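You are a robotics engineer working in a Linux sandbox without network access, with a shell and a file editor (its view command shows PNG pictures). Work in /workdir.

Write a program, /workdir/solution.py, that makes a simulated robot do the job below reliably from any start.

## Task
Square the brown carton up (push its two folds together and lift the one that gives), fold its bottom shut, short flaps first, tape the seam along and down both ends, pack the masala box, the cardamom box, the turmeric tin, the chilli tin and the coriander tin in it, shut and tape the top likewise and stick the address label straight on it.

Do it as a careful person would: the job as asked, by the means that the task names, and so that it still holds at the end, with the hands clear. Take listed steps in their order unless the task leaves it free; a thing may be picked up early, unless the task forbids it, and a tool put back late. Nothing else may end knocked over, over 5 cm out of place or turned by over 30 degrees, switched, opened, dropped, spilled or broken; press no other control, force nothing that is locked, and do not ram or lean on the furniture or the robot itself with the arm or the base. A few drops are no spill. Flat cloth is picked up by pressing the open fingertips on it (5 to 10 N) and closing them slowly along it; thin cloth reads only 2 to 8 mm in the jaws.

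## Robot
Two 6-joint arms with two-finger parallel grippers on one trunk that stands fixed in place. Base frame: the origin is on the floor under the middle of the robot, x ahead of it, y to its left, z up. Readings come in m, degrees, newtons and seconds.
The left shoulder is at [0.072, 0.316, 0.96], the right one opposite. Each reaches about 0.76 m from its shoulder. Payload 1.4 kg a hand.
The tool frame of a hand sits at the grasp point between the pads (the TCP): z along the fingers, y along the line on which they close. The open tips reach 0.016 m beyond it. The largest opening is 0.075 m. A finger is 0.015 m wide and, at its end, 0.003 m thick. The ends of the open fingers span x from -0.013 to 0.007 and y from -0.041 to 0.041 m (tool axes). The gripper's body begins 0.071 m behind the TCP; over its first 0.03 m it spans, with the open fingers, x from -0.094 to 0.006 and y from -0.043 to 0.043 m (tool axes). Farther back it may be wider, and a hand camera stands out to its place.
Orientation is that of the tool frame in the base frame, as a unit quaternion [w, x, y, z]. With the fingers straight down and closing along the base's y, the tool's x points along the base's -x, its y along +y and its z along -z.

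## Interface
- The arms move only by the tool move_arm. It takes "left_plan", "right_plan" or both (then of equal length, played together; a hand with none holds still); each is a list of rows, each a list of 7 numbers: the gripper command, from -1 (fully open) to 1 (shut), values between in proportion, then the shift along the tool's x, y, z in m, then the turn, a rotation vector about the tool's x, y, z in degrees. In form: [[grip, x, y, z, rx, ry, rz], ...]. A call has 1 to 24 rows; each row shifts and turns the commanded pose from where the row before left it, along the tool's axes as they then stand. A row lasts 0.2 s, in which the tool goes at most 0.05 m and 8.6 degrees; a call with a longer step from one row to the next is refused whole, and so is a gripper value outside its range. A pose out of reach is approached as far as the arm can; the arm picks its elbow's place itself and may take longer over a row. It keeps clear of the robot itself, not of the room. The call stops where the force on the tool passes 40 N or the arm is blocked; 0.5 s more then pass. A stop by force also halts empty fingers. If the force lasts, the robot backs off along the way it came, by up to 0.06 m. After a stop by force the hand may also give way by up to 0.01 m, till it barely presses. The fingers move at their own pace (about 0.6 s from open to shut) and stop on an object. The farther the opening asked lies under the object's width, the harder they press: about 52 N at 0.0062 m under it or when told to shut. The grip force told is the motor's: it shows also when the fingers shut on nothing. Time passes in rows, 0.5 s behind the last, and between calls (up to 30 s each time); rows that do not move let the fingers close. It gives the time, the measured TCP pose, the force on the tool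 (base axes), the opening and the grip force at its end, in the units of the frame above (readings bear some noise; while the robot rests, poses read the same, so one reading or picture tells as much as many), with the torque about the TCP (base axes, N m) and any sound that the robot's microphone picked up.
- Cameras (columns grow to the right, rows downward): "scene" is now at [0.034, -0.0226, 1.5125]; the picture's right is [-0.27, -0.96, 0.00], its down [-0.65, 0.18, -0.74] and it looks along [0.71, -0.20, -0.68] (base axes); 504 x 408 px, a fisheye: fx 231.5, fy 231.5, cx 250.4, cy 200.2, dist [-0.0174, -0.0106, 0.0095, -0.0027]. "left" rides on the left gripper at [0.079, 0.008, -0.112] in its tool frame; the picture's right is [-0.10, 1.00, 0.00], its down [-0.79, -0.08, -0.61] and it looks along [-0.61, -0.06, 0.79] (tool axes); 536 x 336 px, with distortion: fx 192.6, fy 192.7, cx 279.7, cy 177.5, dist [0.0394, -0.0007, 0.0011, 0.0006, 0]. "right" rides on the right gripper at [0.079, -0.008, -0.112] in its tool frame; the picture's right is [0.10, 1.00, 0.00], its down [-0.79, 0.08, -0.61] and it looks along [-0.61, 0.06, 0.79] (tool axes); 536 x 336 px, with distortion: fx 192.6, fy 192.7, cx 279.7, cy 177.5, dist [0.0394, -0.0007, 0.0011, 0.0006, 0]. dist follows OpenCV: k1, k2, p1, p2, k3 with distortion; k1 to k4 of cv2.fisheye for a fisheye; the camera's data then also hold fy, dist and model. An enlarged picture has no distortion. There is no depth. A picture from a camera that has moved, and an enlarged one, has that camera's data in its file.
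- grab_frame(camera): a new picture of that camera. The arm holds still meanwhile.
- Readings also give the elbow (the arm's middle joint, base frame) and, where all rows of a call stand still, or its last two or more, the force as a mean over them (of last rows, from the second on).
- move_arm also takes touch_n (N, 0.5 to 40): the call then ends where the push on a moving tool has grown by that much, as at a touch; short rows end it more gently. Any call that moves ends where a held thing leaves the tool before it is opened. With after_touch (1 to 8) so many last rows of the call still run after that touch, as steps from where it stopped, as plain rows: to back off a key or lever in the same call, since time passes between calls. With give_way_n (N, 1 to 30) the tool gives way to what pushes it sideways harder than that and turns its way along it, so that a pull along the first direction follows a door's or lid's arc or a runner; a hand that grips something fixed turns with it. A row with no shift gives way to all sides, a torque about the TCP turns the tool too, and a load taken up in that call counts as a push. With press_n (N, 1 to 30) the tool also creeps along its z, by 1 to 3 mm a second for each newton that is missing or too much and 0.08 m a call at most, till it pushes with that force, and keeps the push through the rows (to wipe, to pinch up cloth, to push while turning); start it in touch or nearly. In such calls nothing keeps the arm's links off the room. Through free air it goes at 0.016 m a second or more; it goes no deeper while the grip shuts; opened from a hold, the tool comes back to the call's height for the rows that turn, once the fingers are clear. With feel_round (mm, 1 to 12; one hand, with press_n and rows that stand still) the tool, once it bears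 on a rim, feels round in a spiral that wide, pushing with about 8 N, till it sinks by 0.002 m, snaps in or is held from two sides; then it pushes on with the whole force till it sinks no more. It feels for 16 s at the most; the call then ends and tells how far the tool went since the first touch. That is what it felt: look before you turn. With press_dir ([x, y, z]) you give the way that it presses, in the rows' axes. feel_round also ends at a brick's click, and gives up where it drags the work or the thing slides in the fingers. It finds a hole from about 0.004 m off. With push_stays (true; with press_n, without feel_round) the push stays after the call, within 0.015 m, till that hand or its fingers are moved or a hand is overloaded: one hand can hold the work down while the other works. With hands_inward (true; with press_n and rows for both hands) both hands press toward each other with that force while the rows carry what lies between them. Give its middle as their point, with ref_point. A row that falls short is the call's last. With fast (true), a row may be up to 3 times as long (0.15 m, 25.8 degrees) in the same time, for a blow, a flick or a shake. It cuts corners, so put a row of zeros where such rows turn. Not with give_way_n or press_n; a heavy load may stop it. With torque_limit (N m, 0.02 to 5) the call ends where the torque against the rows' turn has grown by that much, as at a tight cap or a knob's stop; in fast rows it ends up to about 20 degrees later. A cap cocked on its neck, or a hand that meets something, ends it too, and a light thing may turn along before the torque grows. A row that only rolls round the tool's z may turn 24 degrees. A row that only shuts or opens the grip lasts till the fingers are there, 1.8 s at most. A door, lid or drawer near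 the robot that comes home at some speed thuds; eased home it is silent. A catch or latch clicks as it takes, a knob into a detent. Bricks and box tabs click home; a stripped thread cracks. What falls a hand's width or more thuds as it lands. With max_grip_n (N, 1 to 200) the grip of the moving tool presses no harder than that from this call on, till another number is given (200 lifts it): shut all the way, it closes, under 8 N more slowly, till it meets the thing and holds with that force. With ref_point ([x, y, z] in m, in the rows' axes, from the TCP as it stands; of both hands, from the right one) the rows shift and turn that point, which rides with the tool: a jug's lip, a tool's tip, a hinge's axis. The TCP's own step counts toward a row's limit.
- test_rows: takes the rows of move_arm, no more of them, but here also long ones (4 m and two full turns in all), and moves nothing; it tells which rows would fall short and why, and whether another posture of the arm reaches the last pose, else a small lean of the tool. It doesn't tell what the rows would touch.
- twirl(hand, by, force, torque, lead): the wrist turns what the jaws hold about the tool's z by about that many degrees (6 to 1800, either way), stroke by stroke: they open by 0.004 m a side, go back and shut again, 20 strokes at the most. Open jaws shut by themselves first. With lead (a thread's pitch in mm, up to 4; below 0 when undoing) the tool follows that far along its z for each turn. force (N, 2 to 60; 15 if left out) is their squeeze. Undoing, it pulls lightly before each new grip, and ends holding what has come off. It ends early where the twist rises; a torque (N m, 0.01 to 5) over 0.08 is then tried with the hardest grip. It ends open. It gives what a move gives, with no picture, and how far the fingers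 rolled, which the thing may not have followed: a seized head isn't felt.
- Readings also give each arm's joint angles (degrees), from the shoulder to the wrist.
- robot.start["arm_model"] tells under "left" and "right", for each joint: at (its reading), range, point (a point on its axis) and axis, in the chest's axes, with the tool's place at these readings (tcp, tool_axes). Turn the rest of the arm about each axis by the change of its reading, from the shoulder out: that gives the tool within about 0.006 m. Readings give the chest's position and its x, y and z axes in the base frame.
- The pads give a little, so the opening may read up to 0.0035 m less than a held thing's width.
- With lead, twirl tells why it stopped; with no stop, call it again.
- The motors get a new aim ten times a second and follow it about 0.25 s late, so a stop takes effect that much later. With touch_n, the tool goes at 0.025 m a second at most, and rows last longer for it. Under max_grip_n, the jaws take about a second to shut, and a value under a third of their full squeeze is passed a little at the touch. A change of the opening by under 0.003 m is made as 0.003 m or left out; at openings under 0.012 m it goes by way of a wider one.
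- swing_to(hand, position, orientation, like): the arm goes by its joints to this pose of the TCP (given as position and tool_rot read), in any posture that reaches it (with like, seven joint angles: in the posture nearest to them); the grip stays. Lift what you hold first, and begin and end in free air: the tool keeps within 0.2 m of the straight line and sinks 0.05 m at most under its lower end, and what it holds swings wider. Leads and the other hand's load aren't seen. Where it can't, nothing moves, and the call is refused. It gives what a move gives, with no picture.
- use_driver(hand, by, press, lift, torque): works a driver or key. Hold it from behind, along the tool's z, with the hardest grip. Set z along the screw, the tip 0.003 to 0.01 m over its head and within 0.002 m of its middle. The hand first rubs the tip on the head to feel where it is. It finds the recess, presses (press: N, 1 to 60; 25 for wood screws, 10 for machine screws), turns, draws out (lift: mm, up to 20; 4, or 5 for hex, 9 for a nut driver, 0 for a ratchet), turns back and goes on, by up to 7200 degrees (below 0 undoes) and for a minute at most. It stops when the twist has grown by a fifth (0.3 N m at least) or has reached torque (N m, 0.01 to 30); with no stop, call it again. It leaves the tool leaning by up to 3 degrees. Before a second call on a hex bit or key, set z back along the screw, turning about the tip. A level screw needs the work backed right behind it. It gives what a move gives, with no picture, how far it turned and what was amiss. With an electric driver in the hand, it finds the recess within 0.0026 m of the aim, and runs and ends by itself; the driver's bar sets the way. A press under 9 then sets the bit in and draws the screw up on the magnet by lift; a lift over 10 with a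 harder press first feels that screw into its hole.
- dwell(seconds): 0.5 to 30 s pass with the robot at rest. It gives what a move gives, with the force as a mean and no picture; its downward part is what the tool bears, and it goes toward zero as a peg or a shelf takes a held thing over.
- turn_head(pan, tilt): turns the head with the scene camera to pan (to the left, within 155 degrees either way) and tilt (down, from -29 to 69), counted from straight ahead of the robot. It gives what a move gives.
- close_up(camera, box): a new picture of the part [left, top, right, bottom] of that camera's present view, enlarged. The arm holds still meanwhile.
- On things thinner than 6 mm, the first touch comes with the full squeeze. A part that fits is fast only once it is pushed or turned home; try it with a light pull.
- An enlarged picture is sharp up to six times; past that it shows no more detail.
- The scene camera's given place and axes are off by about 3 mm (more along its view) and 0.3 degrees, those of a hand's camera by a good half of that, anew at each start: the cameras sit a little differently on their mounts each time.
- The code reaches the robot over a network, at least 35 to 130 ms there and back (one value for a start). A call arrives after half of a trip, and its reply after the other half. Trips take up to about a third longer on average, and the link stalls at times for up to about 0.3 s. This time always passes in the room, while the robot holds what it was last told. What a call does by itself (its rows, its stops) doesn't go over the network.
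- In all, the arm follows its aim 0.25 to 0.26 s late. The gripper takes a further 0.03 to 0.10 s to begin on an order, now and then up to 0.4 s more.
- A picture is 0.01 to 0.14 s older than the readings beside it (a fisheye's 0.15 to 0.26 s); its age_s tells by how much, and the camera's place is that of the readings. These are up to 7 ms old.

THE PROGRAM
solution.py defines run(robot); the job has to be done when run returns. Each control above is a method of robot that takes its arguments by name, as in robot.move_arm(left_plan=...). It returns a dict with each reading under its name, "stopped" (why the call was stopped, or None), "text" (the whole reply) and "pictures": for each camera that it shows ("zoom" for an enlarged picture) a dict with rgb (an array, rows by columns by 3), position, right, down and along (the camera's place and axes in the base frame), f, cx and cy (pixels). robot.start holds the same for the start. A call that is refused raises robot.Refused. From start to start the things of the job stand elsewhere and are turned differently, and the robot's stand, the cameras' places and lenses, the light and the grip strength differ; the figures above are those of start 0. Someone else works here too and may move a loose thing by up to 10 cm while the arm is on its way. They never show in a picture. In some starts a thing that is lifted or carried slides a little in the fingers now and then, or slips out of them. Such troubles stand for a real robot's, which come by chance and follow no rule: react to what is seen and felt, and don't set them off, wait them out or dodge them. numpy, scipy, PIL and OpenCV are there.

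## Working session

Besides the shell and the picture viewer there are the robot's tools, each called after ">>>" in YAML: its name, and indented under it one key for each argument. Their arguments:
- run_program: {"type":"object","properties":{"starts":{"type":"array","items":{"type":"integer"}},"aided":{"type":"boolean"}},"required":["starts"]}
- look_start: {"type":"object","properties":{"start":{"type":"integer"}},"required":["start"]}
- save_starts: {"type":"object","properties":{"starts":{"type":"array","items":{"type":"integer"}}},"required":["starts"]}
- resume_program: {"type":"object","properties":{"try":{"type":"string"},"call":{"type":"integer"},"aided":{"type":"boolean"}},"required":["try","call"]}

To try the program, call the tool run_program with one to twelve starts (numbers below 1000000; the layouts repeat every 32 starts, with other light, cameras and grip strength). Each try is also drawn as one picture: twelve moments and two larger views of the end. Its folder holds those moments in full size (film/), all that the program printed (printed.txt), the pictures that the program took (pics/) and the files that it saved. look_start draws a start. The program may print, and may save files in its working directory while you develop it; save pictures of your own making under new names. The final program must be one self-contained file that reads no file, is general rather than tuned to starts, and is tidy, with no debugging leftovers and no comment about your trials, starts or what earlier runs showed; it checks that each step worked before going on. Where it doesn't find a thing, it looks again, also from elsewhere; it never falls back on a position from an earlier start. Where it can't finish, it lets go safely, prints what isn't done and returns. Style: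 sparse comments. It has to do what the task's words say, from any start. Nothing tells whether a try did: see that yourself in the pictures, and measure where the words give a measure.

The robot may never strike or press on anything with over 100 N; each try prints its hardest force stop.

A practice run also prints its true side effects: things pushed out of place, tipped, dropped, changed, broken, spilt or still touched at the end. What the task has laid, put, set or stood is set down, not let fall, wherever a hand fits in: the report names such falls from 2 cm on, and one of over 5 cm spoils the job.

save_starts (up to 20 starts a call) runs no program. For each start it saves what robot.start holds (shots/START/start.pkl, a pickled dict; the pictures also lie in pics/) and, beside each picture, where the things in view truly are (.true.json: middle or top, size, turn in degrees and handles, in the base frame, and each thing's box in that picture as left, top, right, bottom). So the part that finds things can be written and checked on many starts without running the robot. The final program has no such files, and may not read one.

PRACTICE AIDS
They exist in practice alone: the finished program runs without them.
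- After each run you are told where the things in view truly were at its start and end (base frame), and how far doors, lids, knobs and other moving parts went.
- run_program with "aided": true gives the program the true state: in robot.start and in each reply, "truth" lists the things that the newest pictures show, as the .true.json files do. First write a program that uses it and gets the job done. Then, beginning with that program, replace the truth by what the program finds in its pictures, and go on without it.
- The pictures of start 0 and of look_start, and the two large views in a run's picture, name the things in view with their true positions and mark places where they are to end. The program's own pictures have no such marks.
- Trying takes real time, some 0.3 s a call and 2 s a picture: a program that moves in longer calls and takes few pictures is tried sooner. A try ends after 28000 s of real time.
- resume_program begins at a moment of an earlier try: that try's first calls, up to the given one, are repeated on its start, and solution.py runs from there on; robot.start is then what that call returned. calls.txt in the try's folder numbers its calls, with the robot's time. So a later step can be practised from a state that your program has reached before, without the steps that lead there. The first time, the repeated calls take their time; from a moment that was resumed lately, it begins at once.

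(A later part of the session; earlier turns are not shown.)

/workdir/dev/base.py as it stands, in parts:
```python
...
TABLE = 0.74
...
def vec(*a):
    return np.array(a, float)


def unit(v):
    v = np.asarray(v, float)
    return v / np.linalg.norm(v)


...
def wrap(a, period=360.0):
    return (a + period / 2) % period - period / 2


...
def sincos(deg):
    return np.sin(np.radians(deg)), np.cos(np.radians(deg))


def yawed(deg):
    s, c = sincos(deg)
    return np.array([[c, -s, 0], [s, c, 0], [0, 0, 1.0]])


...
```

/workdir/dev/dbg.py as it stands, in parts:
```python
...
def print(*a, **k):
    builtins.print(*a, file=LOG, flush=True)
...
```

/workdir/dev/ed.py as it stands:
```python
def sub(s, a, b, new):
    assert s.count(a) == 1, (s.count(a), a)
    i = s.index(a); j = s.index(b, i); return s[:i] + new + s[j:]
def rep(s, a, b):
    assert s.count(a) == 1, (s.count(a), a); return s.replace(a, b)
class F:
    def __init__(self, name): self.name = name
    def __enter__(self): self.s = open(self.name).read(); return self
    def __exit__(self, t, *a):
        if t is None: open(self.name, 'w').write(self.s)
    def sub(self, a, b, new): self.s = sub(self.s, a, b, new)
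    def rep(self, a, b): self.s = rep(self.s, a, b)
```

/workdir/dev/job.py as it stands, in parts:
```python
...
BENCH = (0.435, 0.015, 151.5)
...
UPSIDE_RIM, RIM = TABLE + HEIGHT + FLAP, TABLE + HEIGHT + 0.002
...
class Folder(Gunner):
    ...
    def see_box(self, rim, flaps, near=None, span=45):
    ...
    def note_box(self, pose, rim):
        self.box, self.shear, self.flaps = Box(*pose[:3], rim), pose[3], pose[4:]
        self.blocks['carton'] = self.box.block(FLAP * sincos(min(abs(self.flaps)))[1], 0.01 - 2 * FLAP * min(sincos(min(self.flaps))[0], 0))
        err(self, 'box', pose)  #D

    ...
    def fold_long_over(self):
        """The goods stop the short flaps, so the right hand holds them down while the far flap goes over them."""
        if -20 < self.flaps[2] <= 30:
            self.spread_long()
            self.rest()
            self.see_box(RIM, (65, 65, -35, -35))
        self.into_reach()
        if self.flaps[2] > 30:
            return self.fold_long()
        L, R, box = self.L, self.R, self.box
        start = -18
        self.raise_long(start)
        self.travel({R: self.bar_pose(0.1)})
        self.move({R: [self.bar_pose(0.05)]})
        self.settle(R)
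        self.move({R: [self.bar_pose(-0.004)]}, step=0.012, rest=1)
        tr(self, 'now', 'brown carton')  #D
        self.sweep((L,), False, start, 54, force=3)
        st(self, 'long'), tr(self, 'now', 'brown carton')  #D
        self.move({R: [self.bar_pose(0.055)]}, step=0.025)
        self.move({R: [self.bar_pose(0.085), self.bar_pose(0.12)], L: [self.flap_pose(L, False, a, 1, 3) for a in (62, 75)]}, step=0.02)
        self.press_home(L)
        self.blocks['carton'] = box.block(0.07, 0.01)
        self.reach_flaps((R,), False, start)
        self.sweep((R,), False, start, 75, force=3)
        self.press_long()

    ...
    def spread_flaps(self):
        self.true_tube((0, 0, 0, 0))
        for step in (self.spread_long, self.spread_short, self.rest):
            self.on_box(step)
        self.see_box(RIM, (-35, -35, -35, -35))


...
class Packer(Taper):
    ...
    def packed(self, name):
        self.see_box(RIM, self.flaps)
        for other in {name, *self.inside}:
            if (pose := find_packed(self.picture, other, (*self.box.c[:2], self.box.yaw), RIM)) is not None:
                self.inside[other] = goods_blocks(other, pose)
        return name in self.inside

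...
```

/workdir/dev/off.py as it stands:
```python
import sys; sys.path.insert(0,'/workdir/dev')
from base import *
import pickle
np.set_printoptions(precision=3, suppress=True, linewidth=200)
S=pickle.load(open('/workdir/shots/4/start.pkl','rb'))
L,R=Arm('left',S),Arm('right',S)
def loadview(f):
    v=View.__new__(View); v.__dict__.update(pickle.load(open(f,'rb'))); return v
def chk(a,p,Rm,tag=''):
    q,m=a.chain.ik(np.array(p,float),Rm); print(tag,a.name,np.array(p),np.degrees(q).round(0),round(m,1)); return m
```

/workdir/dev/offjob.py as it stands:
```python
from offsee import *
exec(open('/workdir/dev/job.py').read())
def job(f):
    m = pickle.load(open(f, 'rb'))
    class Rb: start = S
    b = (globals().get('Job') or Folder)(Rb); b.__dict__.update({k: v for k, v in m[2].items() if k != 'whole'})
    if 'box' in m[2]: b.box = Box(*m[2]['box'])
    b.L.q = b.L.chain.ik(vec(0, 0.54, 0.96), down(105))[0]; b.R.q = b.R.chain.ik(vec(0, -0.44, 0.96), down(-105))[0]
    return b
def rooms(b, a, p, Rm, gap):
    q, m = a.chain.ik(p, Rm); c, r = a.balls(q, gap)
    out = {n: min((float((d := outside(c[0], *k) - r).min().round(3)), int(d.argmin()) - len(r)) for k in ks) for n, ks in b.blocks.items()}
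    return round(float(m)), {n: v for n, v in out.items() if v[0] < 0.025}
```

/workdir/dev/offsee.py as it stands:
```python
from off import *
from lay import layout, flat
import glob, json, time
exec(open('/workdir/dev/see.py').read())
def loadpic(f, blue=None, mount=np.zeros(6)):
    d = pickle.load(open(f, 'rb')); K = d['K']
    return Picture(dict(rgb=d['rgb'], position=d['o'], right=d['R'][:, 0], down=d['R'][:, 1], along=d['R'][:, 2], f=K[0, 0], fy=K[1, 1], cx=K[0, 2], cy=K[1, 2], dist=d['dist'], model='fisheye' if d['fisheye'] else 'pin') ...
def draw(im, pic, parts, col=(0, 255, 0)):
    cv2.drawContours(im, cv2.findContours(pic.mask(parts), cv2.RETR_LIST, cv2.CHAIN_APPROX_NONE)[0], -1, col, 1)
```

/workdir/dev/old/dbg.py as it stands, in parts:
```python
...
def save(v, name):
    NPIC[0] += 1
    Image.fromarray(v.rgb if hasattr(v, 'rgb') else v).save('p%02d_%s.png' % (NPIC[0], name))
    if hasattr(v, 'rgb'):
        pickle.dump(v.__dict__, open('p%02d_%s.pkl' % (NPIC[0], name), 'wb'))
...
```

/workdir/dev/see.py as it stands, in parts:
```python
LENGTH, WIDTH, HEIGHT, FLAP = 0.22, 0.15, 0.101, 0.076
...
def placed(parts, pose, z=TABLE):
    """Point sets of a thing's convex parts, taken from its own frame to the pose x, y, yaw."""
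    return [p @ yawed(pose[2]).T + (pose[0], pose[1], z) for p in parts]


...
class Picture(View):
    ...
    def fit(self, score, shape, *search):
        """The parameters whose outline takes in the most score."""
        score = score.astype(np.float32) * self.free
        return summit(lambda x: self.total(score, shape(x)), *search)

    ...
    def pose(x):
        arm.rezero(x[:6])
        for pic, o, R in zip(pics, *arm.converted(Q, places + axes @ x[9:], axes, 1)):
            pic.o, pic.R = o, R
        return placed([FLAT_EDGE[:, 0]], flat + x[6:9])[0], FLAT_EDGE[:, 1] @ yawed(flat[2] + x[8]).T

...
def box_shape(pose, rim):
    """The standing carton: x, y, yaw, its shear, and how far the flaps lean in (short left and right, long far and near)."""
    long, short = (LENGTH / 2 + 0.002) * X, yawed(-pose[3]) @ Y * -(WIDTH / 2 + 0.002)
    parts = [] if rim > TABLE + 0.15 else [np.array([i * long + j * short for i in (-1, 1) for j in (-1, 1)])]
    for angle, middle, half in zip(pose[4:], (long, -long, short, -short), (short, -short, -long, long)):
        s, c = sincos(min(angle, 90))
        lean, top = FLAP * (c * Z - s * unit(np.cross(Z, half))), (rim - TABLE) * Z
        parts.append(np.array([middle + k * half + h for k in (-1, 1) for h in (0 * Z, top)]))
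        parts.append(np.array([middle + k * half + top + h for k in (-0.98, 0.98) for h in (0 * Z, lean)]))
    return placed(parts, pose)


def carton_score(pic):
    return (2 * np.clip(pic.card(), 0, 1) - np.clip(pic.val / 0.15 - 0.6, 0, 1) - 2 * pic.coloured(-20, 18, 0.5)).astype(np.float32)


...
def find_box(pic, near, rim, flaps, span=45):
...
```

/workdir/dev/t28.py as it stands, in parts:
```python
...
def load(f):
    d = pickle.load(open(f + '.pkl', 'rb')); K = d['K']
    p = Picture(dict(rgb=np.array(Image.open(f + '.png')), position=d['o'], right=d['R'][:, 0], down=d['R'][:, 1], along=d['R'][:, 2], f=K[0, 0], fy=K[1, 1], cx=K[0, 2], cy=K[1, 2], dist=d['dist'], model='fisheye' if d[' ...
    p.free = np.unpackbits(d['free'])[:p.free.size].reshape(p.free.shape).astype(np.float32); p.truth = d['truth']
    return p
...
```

>>> resume_program:
  try: "133_start111"
  call: 349
  aided: true

```text
start 111: the program ran to its end; ended at 880 s after 27 calls; force stops 0; side effects: none; picture: runs/136_start111/film.png
truly, at the start (base frame, m): brown carton middle [0.431, 0.067, 0.742], turned -58.0 degrees; masala box middle [0.636, 0.187, 0.758], turned -135.0 degrees; brown carton inside top [0.394, 0.043, 0.818], turned -58.0 degrees; cardamom box middle [0.438, 0.385, 0.758], turned -70.0 degrees; turmeric tin middle [0.299, 0.347, 0.76], turned -52.0 degrees; chilli tin middle [0.423, 0.284, 0.76], turned -41.0 degrees; coriander tin middle [0.345, 0.448, 0.76], turned 140.0 degrees; address label middle [0.458, -0.487, 0.815], turned -112.0 degrees; brown carton left bottom flap middle [0.341, 0.051, 0.748], turned to 0.0 degrees (shut 90.0, open 0.0); brown carton front bottom flap middle [0.356, 0.02, 0.742], turned to 0.0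 degrees (shut 90.0, open 0.0); brown carton back bottom flap middle [0.436, -0.107, 0.751], turned to 0.0 degrees (shut 90.0, open 0.0); brown carton left wall middle [0.413, 0.096, 0.748], turned to 2.0 degrees (shut 90.0, open 0.0); brown carton back wall middle [0.511, -0.06, 0.751], turned to 178.0 degrees (shut 90.0, open 0.0); brown carton left top flap middle [0.485, 0.142, 0.748], turned to 0.0 degrees (shut 90.0, open 0.0); brown carton front top flap middle [0.507, 0.114, 0.742], turned to 0.0 degrees (shut 90.0, open 0.0); brown carton back top flap middle [0.586, -0.013, 0.751], turned to 0.0 degrees (shut 90.0, open 0.0)
truly, at the end (base frame, m): brown carton middle [0.467, 0.097, 0.792], turned -30.0 degrees; masala box middle [0.567, 0.328, 0.758], turned -176.0 degrees; brown carton inside top [0.429, 0.031, 0.748], turned -30.0 degrees; cardamom box middle [0.438, 0.385, 0.758], turned -70.0 degrees; turmeric tin middle [0.299, 0.347, 0.76], turned -52.0 degrees; chilli tin middle [0.427, 0.508, 0.76], turned 21.0 degrees; coriander tin middle [0.345, 0.448, 0.76], turned 140.0 degrees; address label middle [0.458, -0.487, 0.815], turned -112.0 degrees
truly, parts that move: brown carton left bottom flap turns from 90 (shut) to 0 (open) degrees: 0 at the start, 0 to 94.3 on the way, 94.3 at the end; brown carton front bottom flap turns from 90 (shut) to 0 (open) degrees: 0 at the start, 0 to 90.4 on the way, 90.4 at the end; brown carton back bottom flap turns from 90 (shut) to 0 (open) degrees: 0 at the start, 0 to 90.4 on the way, 90.4 at the end; brown carton left wall turns from 90 (shut) to 0 (open) degrees: 2 at the start, 2 to 87.4 on the way, 87.4 at the end; brown carton back wall turns from 90 (shut) to 0 (open) degrees: 178 at the start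, 92.6 to 178 on the way, 92.6 at the end; brown carton left top flap turns from 90 (shut) to 0 (open) degrees: 0 at the start, -71.4 to 1.2 on the way, -36.3 at the end; brown carton front top flap turns from 90 (shut) to 0 (open) degrees: 0 at the start, -76.1 to 0.5 on the way, -38.2 at the end; brown carton back top flap turns from 90 (shut) to 0 (open) degrees: 0 at the start, -80.5 to 0 on the way, -41.4 at the end
```

```bash
cd /workdir; ./lg2 136 111 . 70
```

```text
resumed after turn_over 0.0008
 spread l t835 503,142,866 e 0,-1,-3 F -5,-4,6 
 spread r t835 359,-97,869 e -3,-4,-4 F 4,3,2 
 T: bc 473,94/-31 btf=-80 ftf=-76 rtf=-5
 spread l t853 306,88,877 e 24,-18,15 F 3,0,6 
 spread r t853 564,-77,865 e 3,8,5 F -6,-1,4 
 T: bc 468,99/-32 btf=-41 ltf=-43 rtf=-79
 T: bc 454,108/-32 btf=-41 ftf=-38 ltf=-19 rtf=-39
 spread l t862 287,103,871 e 4,-2,-1 F 1,0,4 
 spread r t862 517,-45,842 e 3,6,2 F -5,0,2 
 T: bc 467,97,794/-30 btf=-41 ltf=-71 rtf=-39
seen box 427,22 150,0,-38,-28,-50,-35 err -2,-9 0.4 90
== spread_flaps @376 t=880 cpu=8
```

```bash
cd /workdir/dev; cat > t81.py <<'EOF'
from t28 import *
def shape(pose, rim, ls, ll, ks=0.98, kl=0.98, dz=0):
    long, short = (LENGTH / 2 + 0.002) * X, yawed(-pose[3]) @ Y * -(WIDTH / 2 + 0.002)
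    parts = [] if rim > TABLE + 0.15 else [np.array([i * long + j * short for i in (-1, 1) for j in (-1, 1)])]
    for angle, middle, half, l, kk in zip(pose[4:], (long, -long, short, -short), (short, -short, -long, long), (ls, ls, ll, ll), (ks, ks, kl, kl)):
        s, c = sincos(min(angle, 90))
        lean, top = l * (c * Z - s * unit(np.cross(Z, half))), (rim - TABLE + dz) * Z
        parts.append(np.array([middle + k * half + h for k in (-1, 1) for h in (0 * Z, top)]))
        parts.append(np.array([middle + k * half + top + h for k in (-kk, kk) for h in (0 * Z, lean)]))
    return placed(parts, pose)
def truepose(pic):
    t = {k['name']: k for k in pic.truth}; c = np.array(t['brown carton']['centre']); k = t['brown carton']['yaw']; k = 150 + wrap(k - 150, 180)
    return vec(*(c - 0.0765 * yawed(k - 90) @ X)[:2], k, 0), [t.get('brown carton %s top flap' % n, {}).get('now') for n in ('left', 'right', 'front', 'back')]
if __name__ == '__main__':
  ims = []
  for f in sorted(glob.glob('/workdir/runs/13[456]*/p001_see_box.png')):
    pic = load(f[:-4]); pose, fl = truepose(pic); print(f, pose, fl)
    fl = {'134': (-20, -39, -47, -45), '135': (-34, -11, -33, -40), '136': (-36, -39, -38, -41)}[f.split('/')[3][:3]]
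    score = carton_score(pic)
    x = pic.fit(score, lambda x: shape((*(pose + (x[4], x[5], 0, 0)), *fl), RIM, *x[:4]), [(0.072, 0.076, 0.98, 0.98, 0, 0)], (0.003, 0.003, 0.02, 0.02, 0.002, 0.002), 5)
    print(x)
    im = pic.rgb.copy(); draw(im, pic, shape((*(pose + (x[4], x[5], 0, 0)), *fl), RIM, *x[:4])); ims.append(im)
  Image.fromarray(np.hstack(ims)).save('/tmp/a.png')
EOF
python3 t81.py
```

```text
/workdir/runs/134_start111/p001_see_box.png [  0.346   0.074 144.      0.   ] [None, None, None, None]
[ 0.073  0.075  0.898  0.943 -0.001 -0.002]
/workdir/runs/135_start111/p001_see_box.png [  0.448   0.029 155.      0.   ] [None, None, None, None]
[ 0.074  0.075  0.926  0.951  0.    -0.002]
/workdir/runs/136_start111/p001_see_box.png [  0.429   0.031 150.      0.   ] [None, None, None, None]
[ 0.073  0.075  0.903  0.956 -0.    -0.002]
```

View /tmp/a.png

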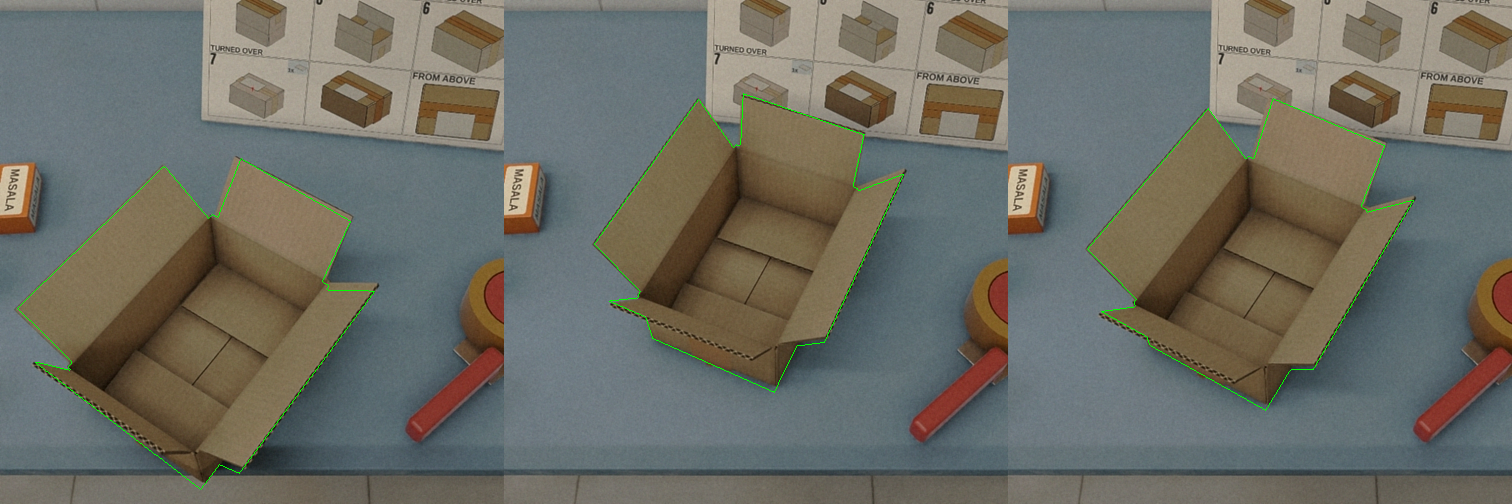

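```bash
cd /workdir/dev; cat > t82.py <<'EOF'
from t81 import *
import offsee
g = find_box.__globals__
fs = sorted(glob.glob('/workdir/runs/13[456]*/p0[012]*_see_box.png'))
fs = [f for f in fs if int(f.split('/p0')[1][:2]) < 22]
pics = [load(f[:-4]) for f in fs]
for par in ((0.076,0.076,0.98,0.98),(0.073,0.075,0.92,0.96),(0.074,0.076,0.935,0.955)):
    g['box_shape'] = lambda pose, rim: shape(pose, rim, *par)
    out = []
    for pic in pics[::2]:
        true, _ = truepose(pic)
        x = find_box(pic, vec(*BENCH), RIM, (-38, -38, -38, -38))
        out.append(np.r_[1000 * (x - np.r_[true, 0, 0, 0, 0])[:2], x[2] - true[2], x[4:]].round())
    print(par); print(np.array(out))
EOF
python3 t82.py
```

```text
(0.076, 0.076, 0.98, 0.98)
[[ -1.  -6.   1. -21. -28. -60. -42.]
 [ -1.  -5.  -0. -21. -28. -60. -42.]
 [  4.  -1.   0. -21. -28. -36. -48.]
 [  2.  -4.   0. -37.  -7. -33. -38.]
 [  2.  -4.   0. -38.  -7. -33. -38.]
 [  2.  -4.   1. -37.  -9. -34. -38.]
 [ -1.  -5.   0. -38. -29. -43. -38.]]
(0.073, 0.075, 0.92, 0.96)
[[  1.  -5.   1. -22. -32. -59. -44.]
 [  3.  -4.  -0. -23. -32. -69. -46.]
 [  2.  -3.   0. -21. -33. -68. -46.]
 [  2.  -4.   1. -37.  -9. -36. -39.]
 [  1.  -4.   1. -37.  -9. -34. -38.]
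 [  2.  -4.   1. -37. -10. -36. -39.]
 [  1.  -4.   0. -39. -33. -42. -39.]]
(0.074, 0.076, 0.935, 0.955)
[[  1.  -6.   1. -22. -30. -64. -43.]
 [ -0.  -5.   0. -21. -32. -58. -43.]
 [  1.  -3.   1. -20. -33. -44. -46.]
 [  2.  -4.   0. -37.  -9. -33. -38.]
 [  1.  -3.   1. -36.  -9. -33. -39.]
 [  1.  -2.   1. -36. -12. -32. -39.]
 [ -1.  -5.   0. -38. -33. -43. -38.]]
```

```bash
cd /workdir/dev; python3 - <<'EOF'
from ed import *
with F('see.py') as f:
    f.rep("lean, top = FLAP * (c * Z - s * unit(np.cross(Z, half))), (rim - TABLE) * Z","lean, top = (FLAP - 0.002) * (c * Z - s * unit(np.cross(Z, half))), (rim - TABLE) * Z")
    f.rep("[middle + k * half + top + h for k in (-0.98, 0.98) for h in (0 * Z, lean)]","[middle + k * (half - 0.005 * unit(half)) + top + h for k in (-1, 1) for h in (0 * Z, lean)]")
with F('job.py') as f:
    f.rep("0.01 - 2 * FLAP * min(sincos(min(self.flaps))[0], 0))","0.01 - 2 * FLAP * sincos(np.clip(min(self.flaps), -42, 0))[0])")
    f.rep("self.see_box(RIM, (-35, -35, -35, -35))","self.see_box(RIM, (-38, -38, -38, -38))")
    f.rep("self.see_box(RIM, (65, 65, -35, -35))","self.see_box(RIM, (65, 65, -38, -38))")
    f.rep("""        self.see_box(RIM, self.flaps)
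        for other""","""        self.see_box(RIM, np.maximum(self.flaps, -38))
        for other""")
EOF
./upto stick_label
```

```text
(no output)
```

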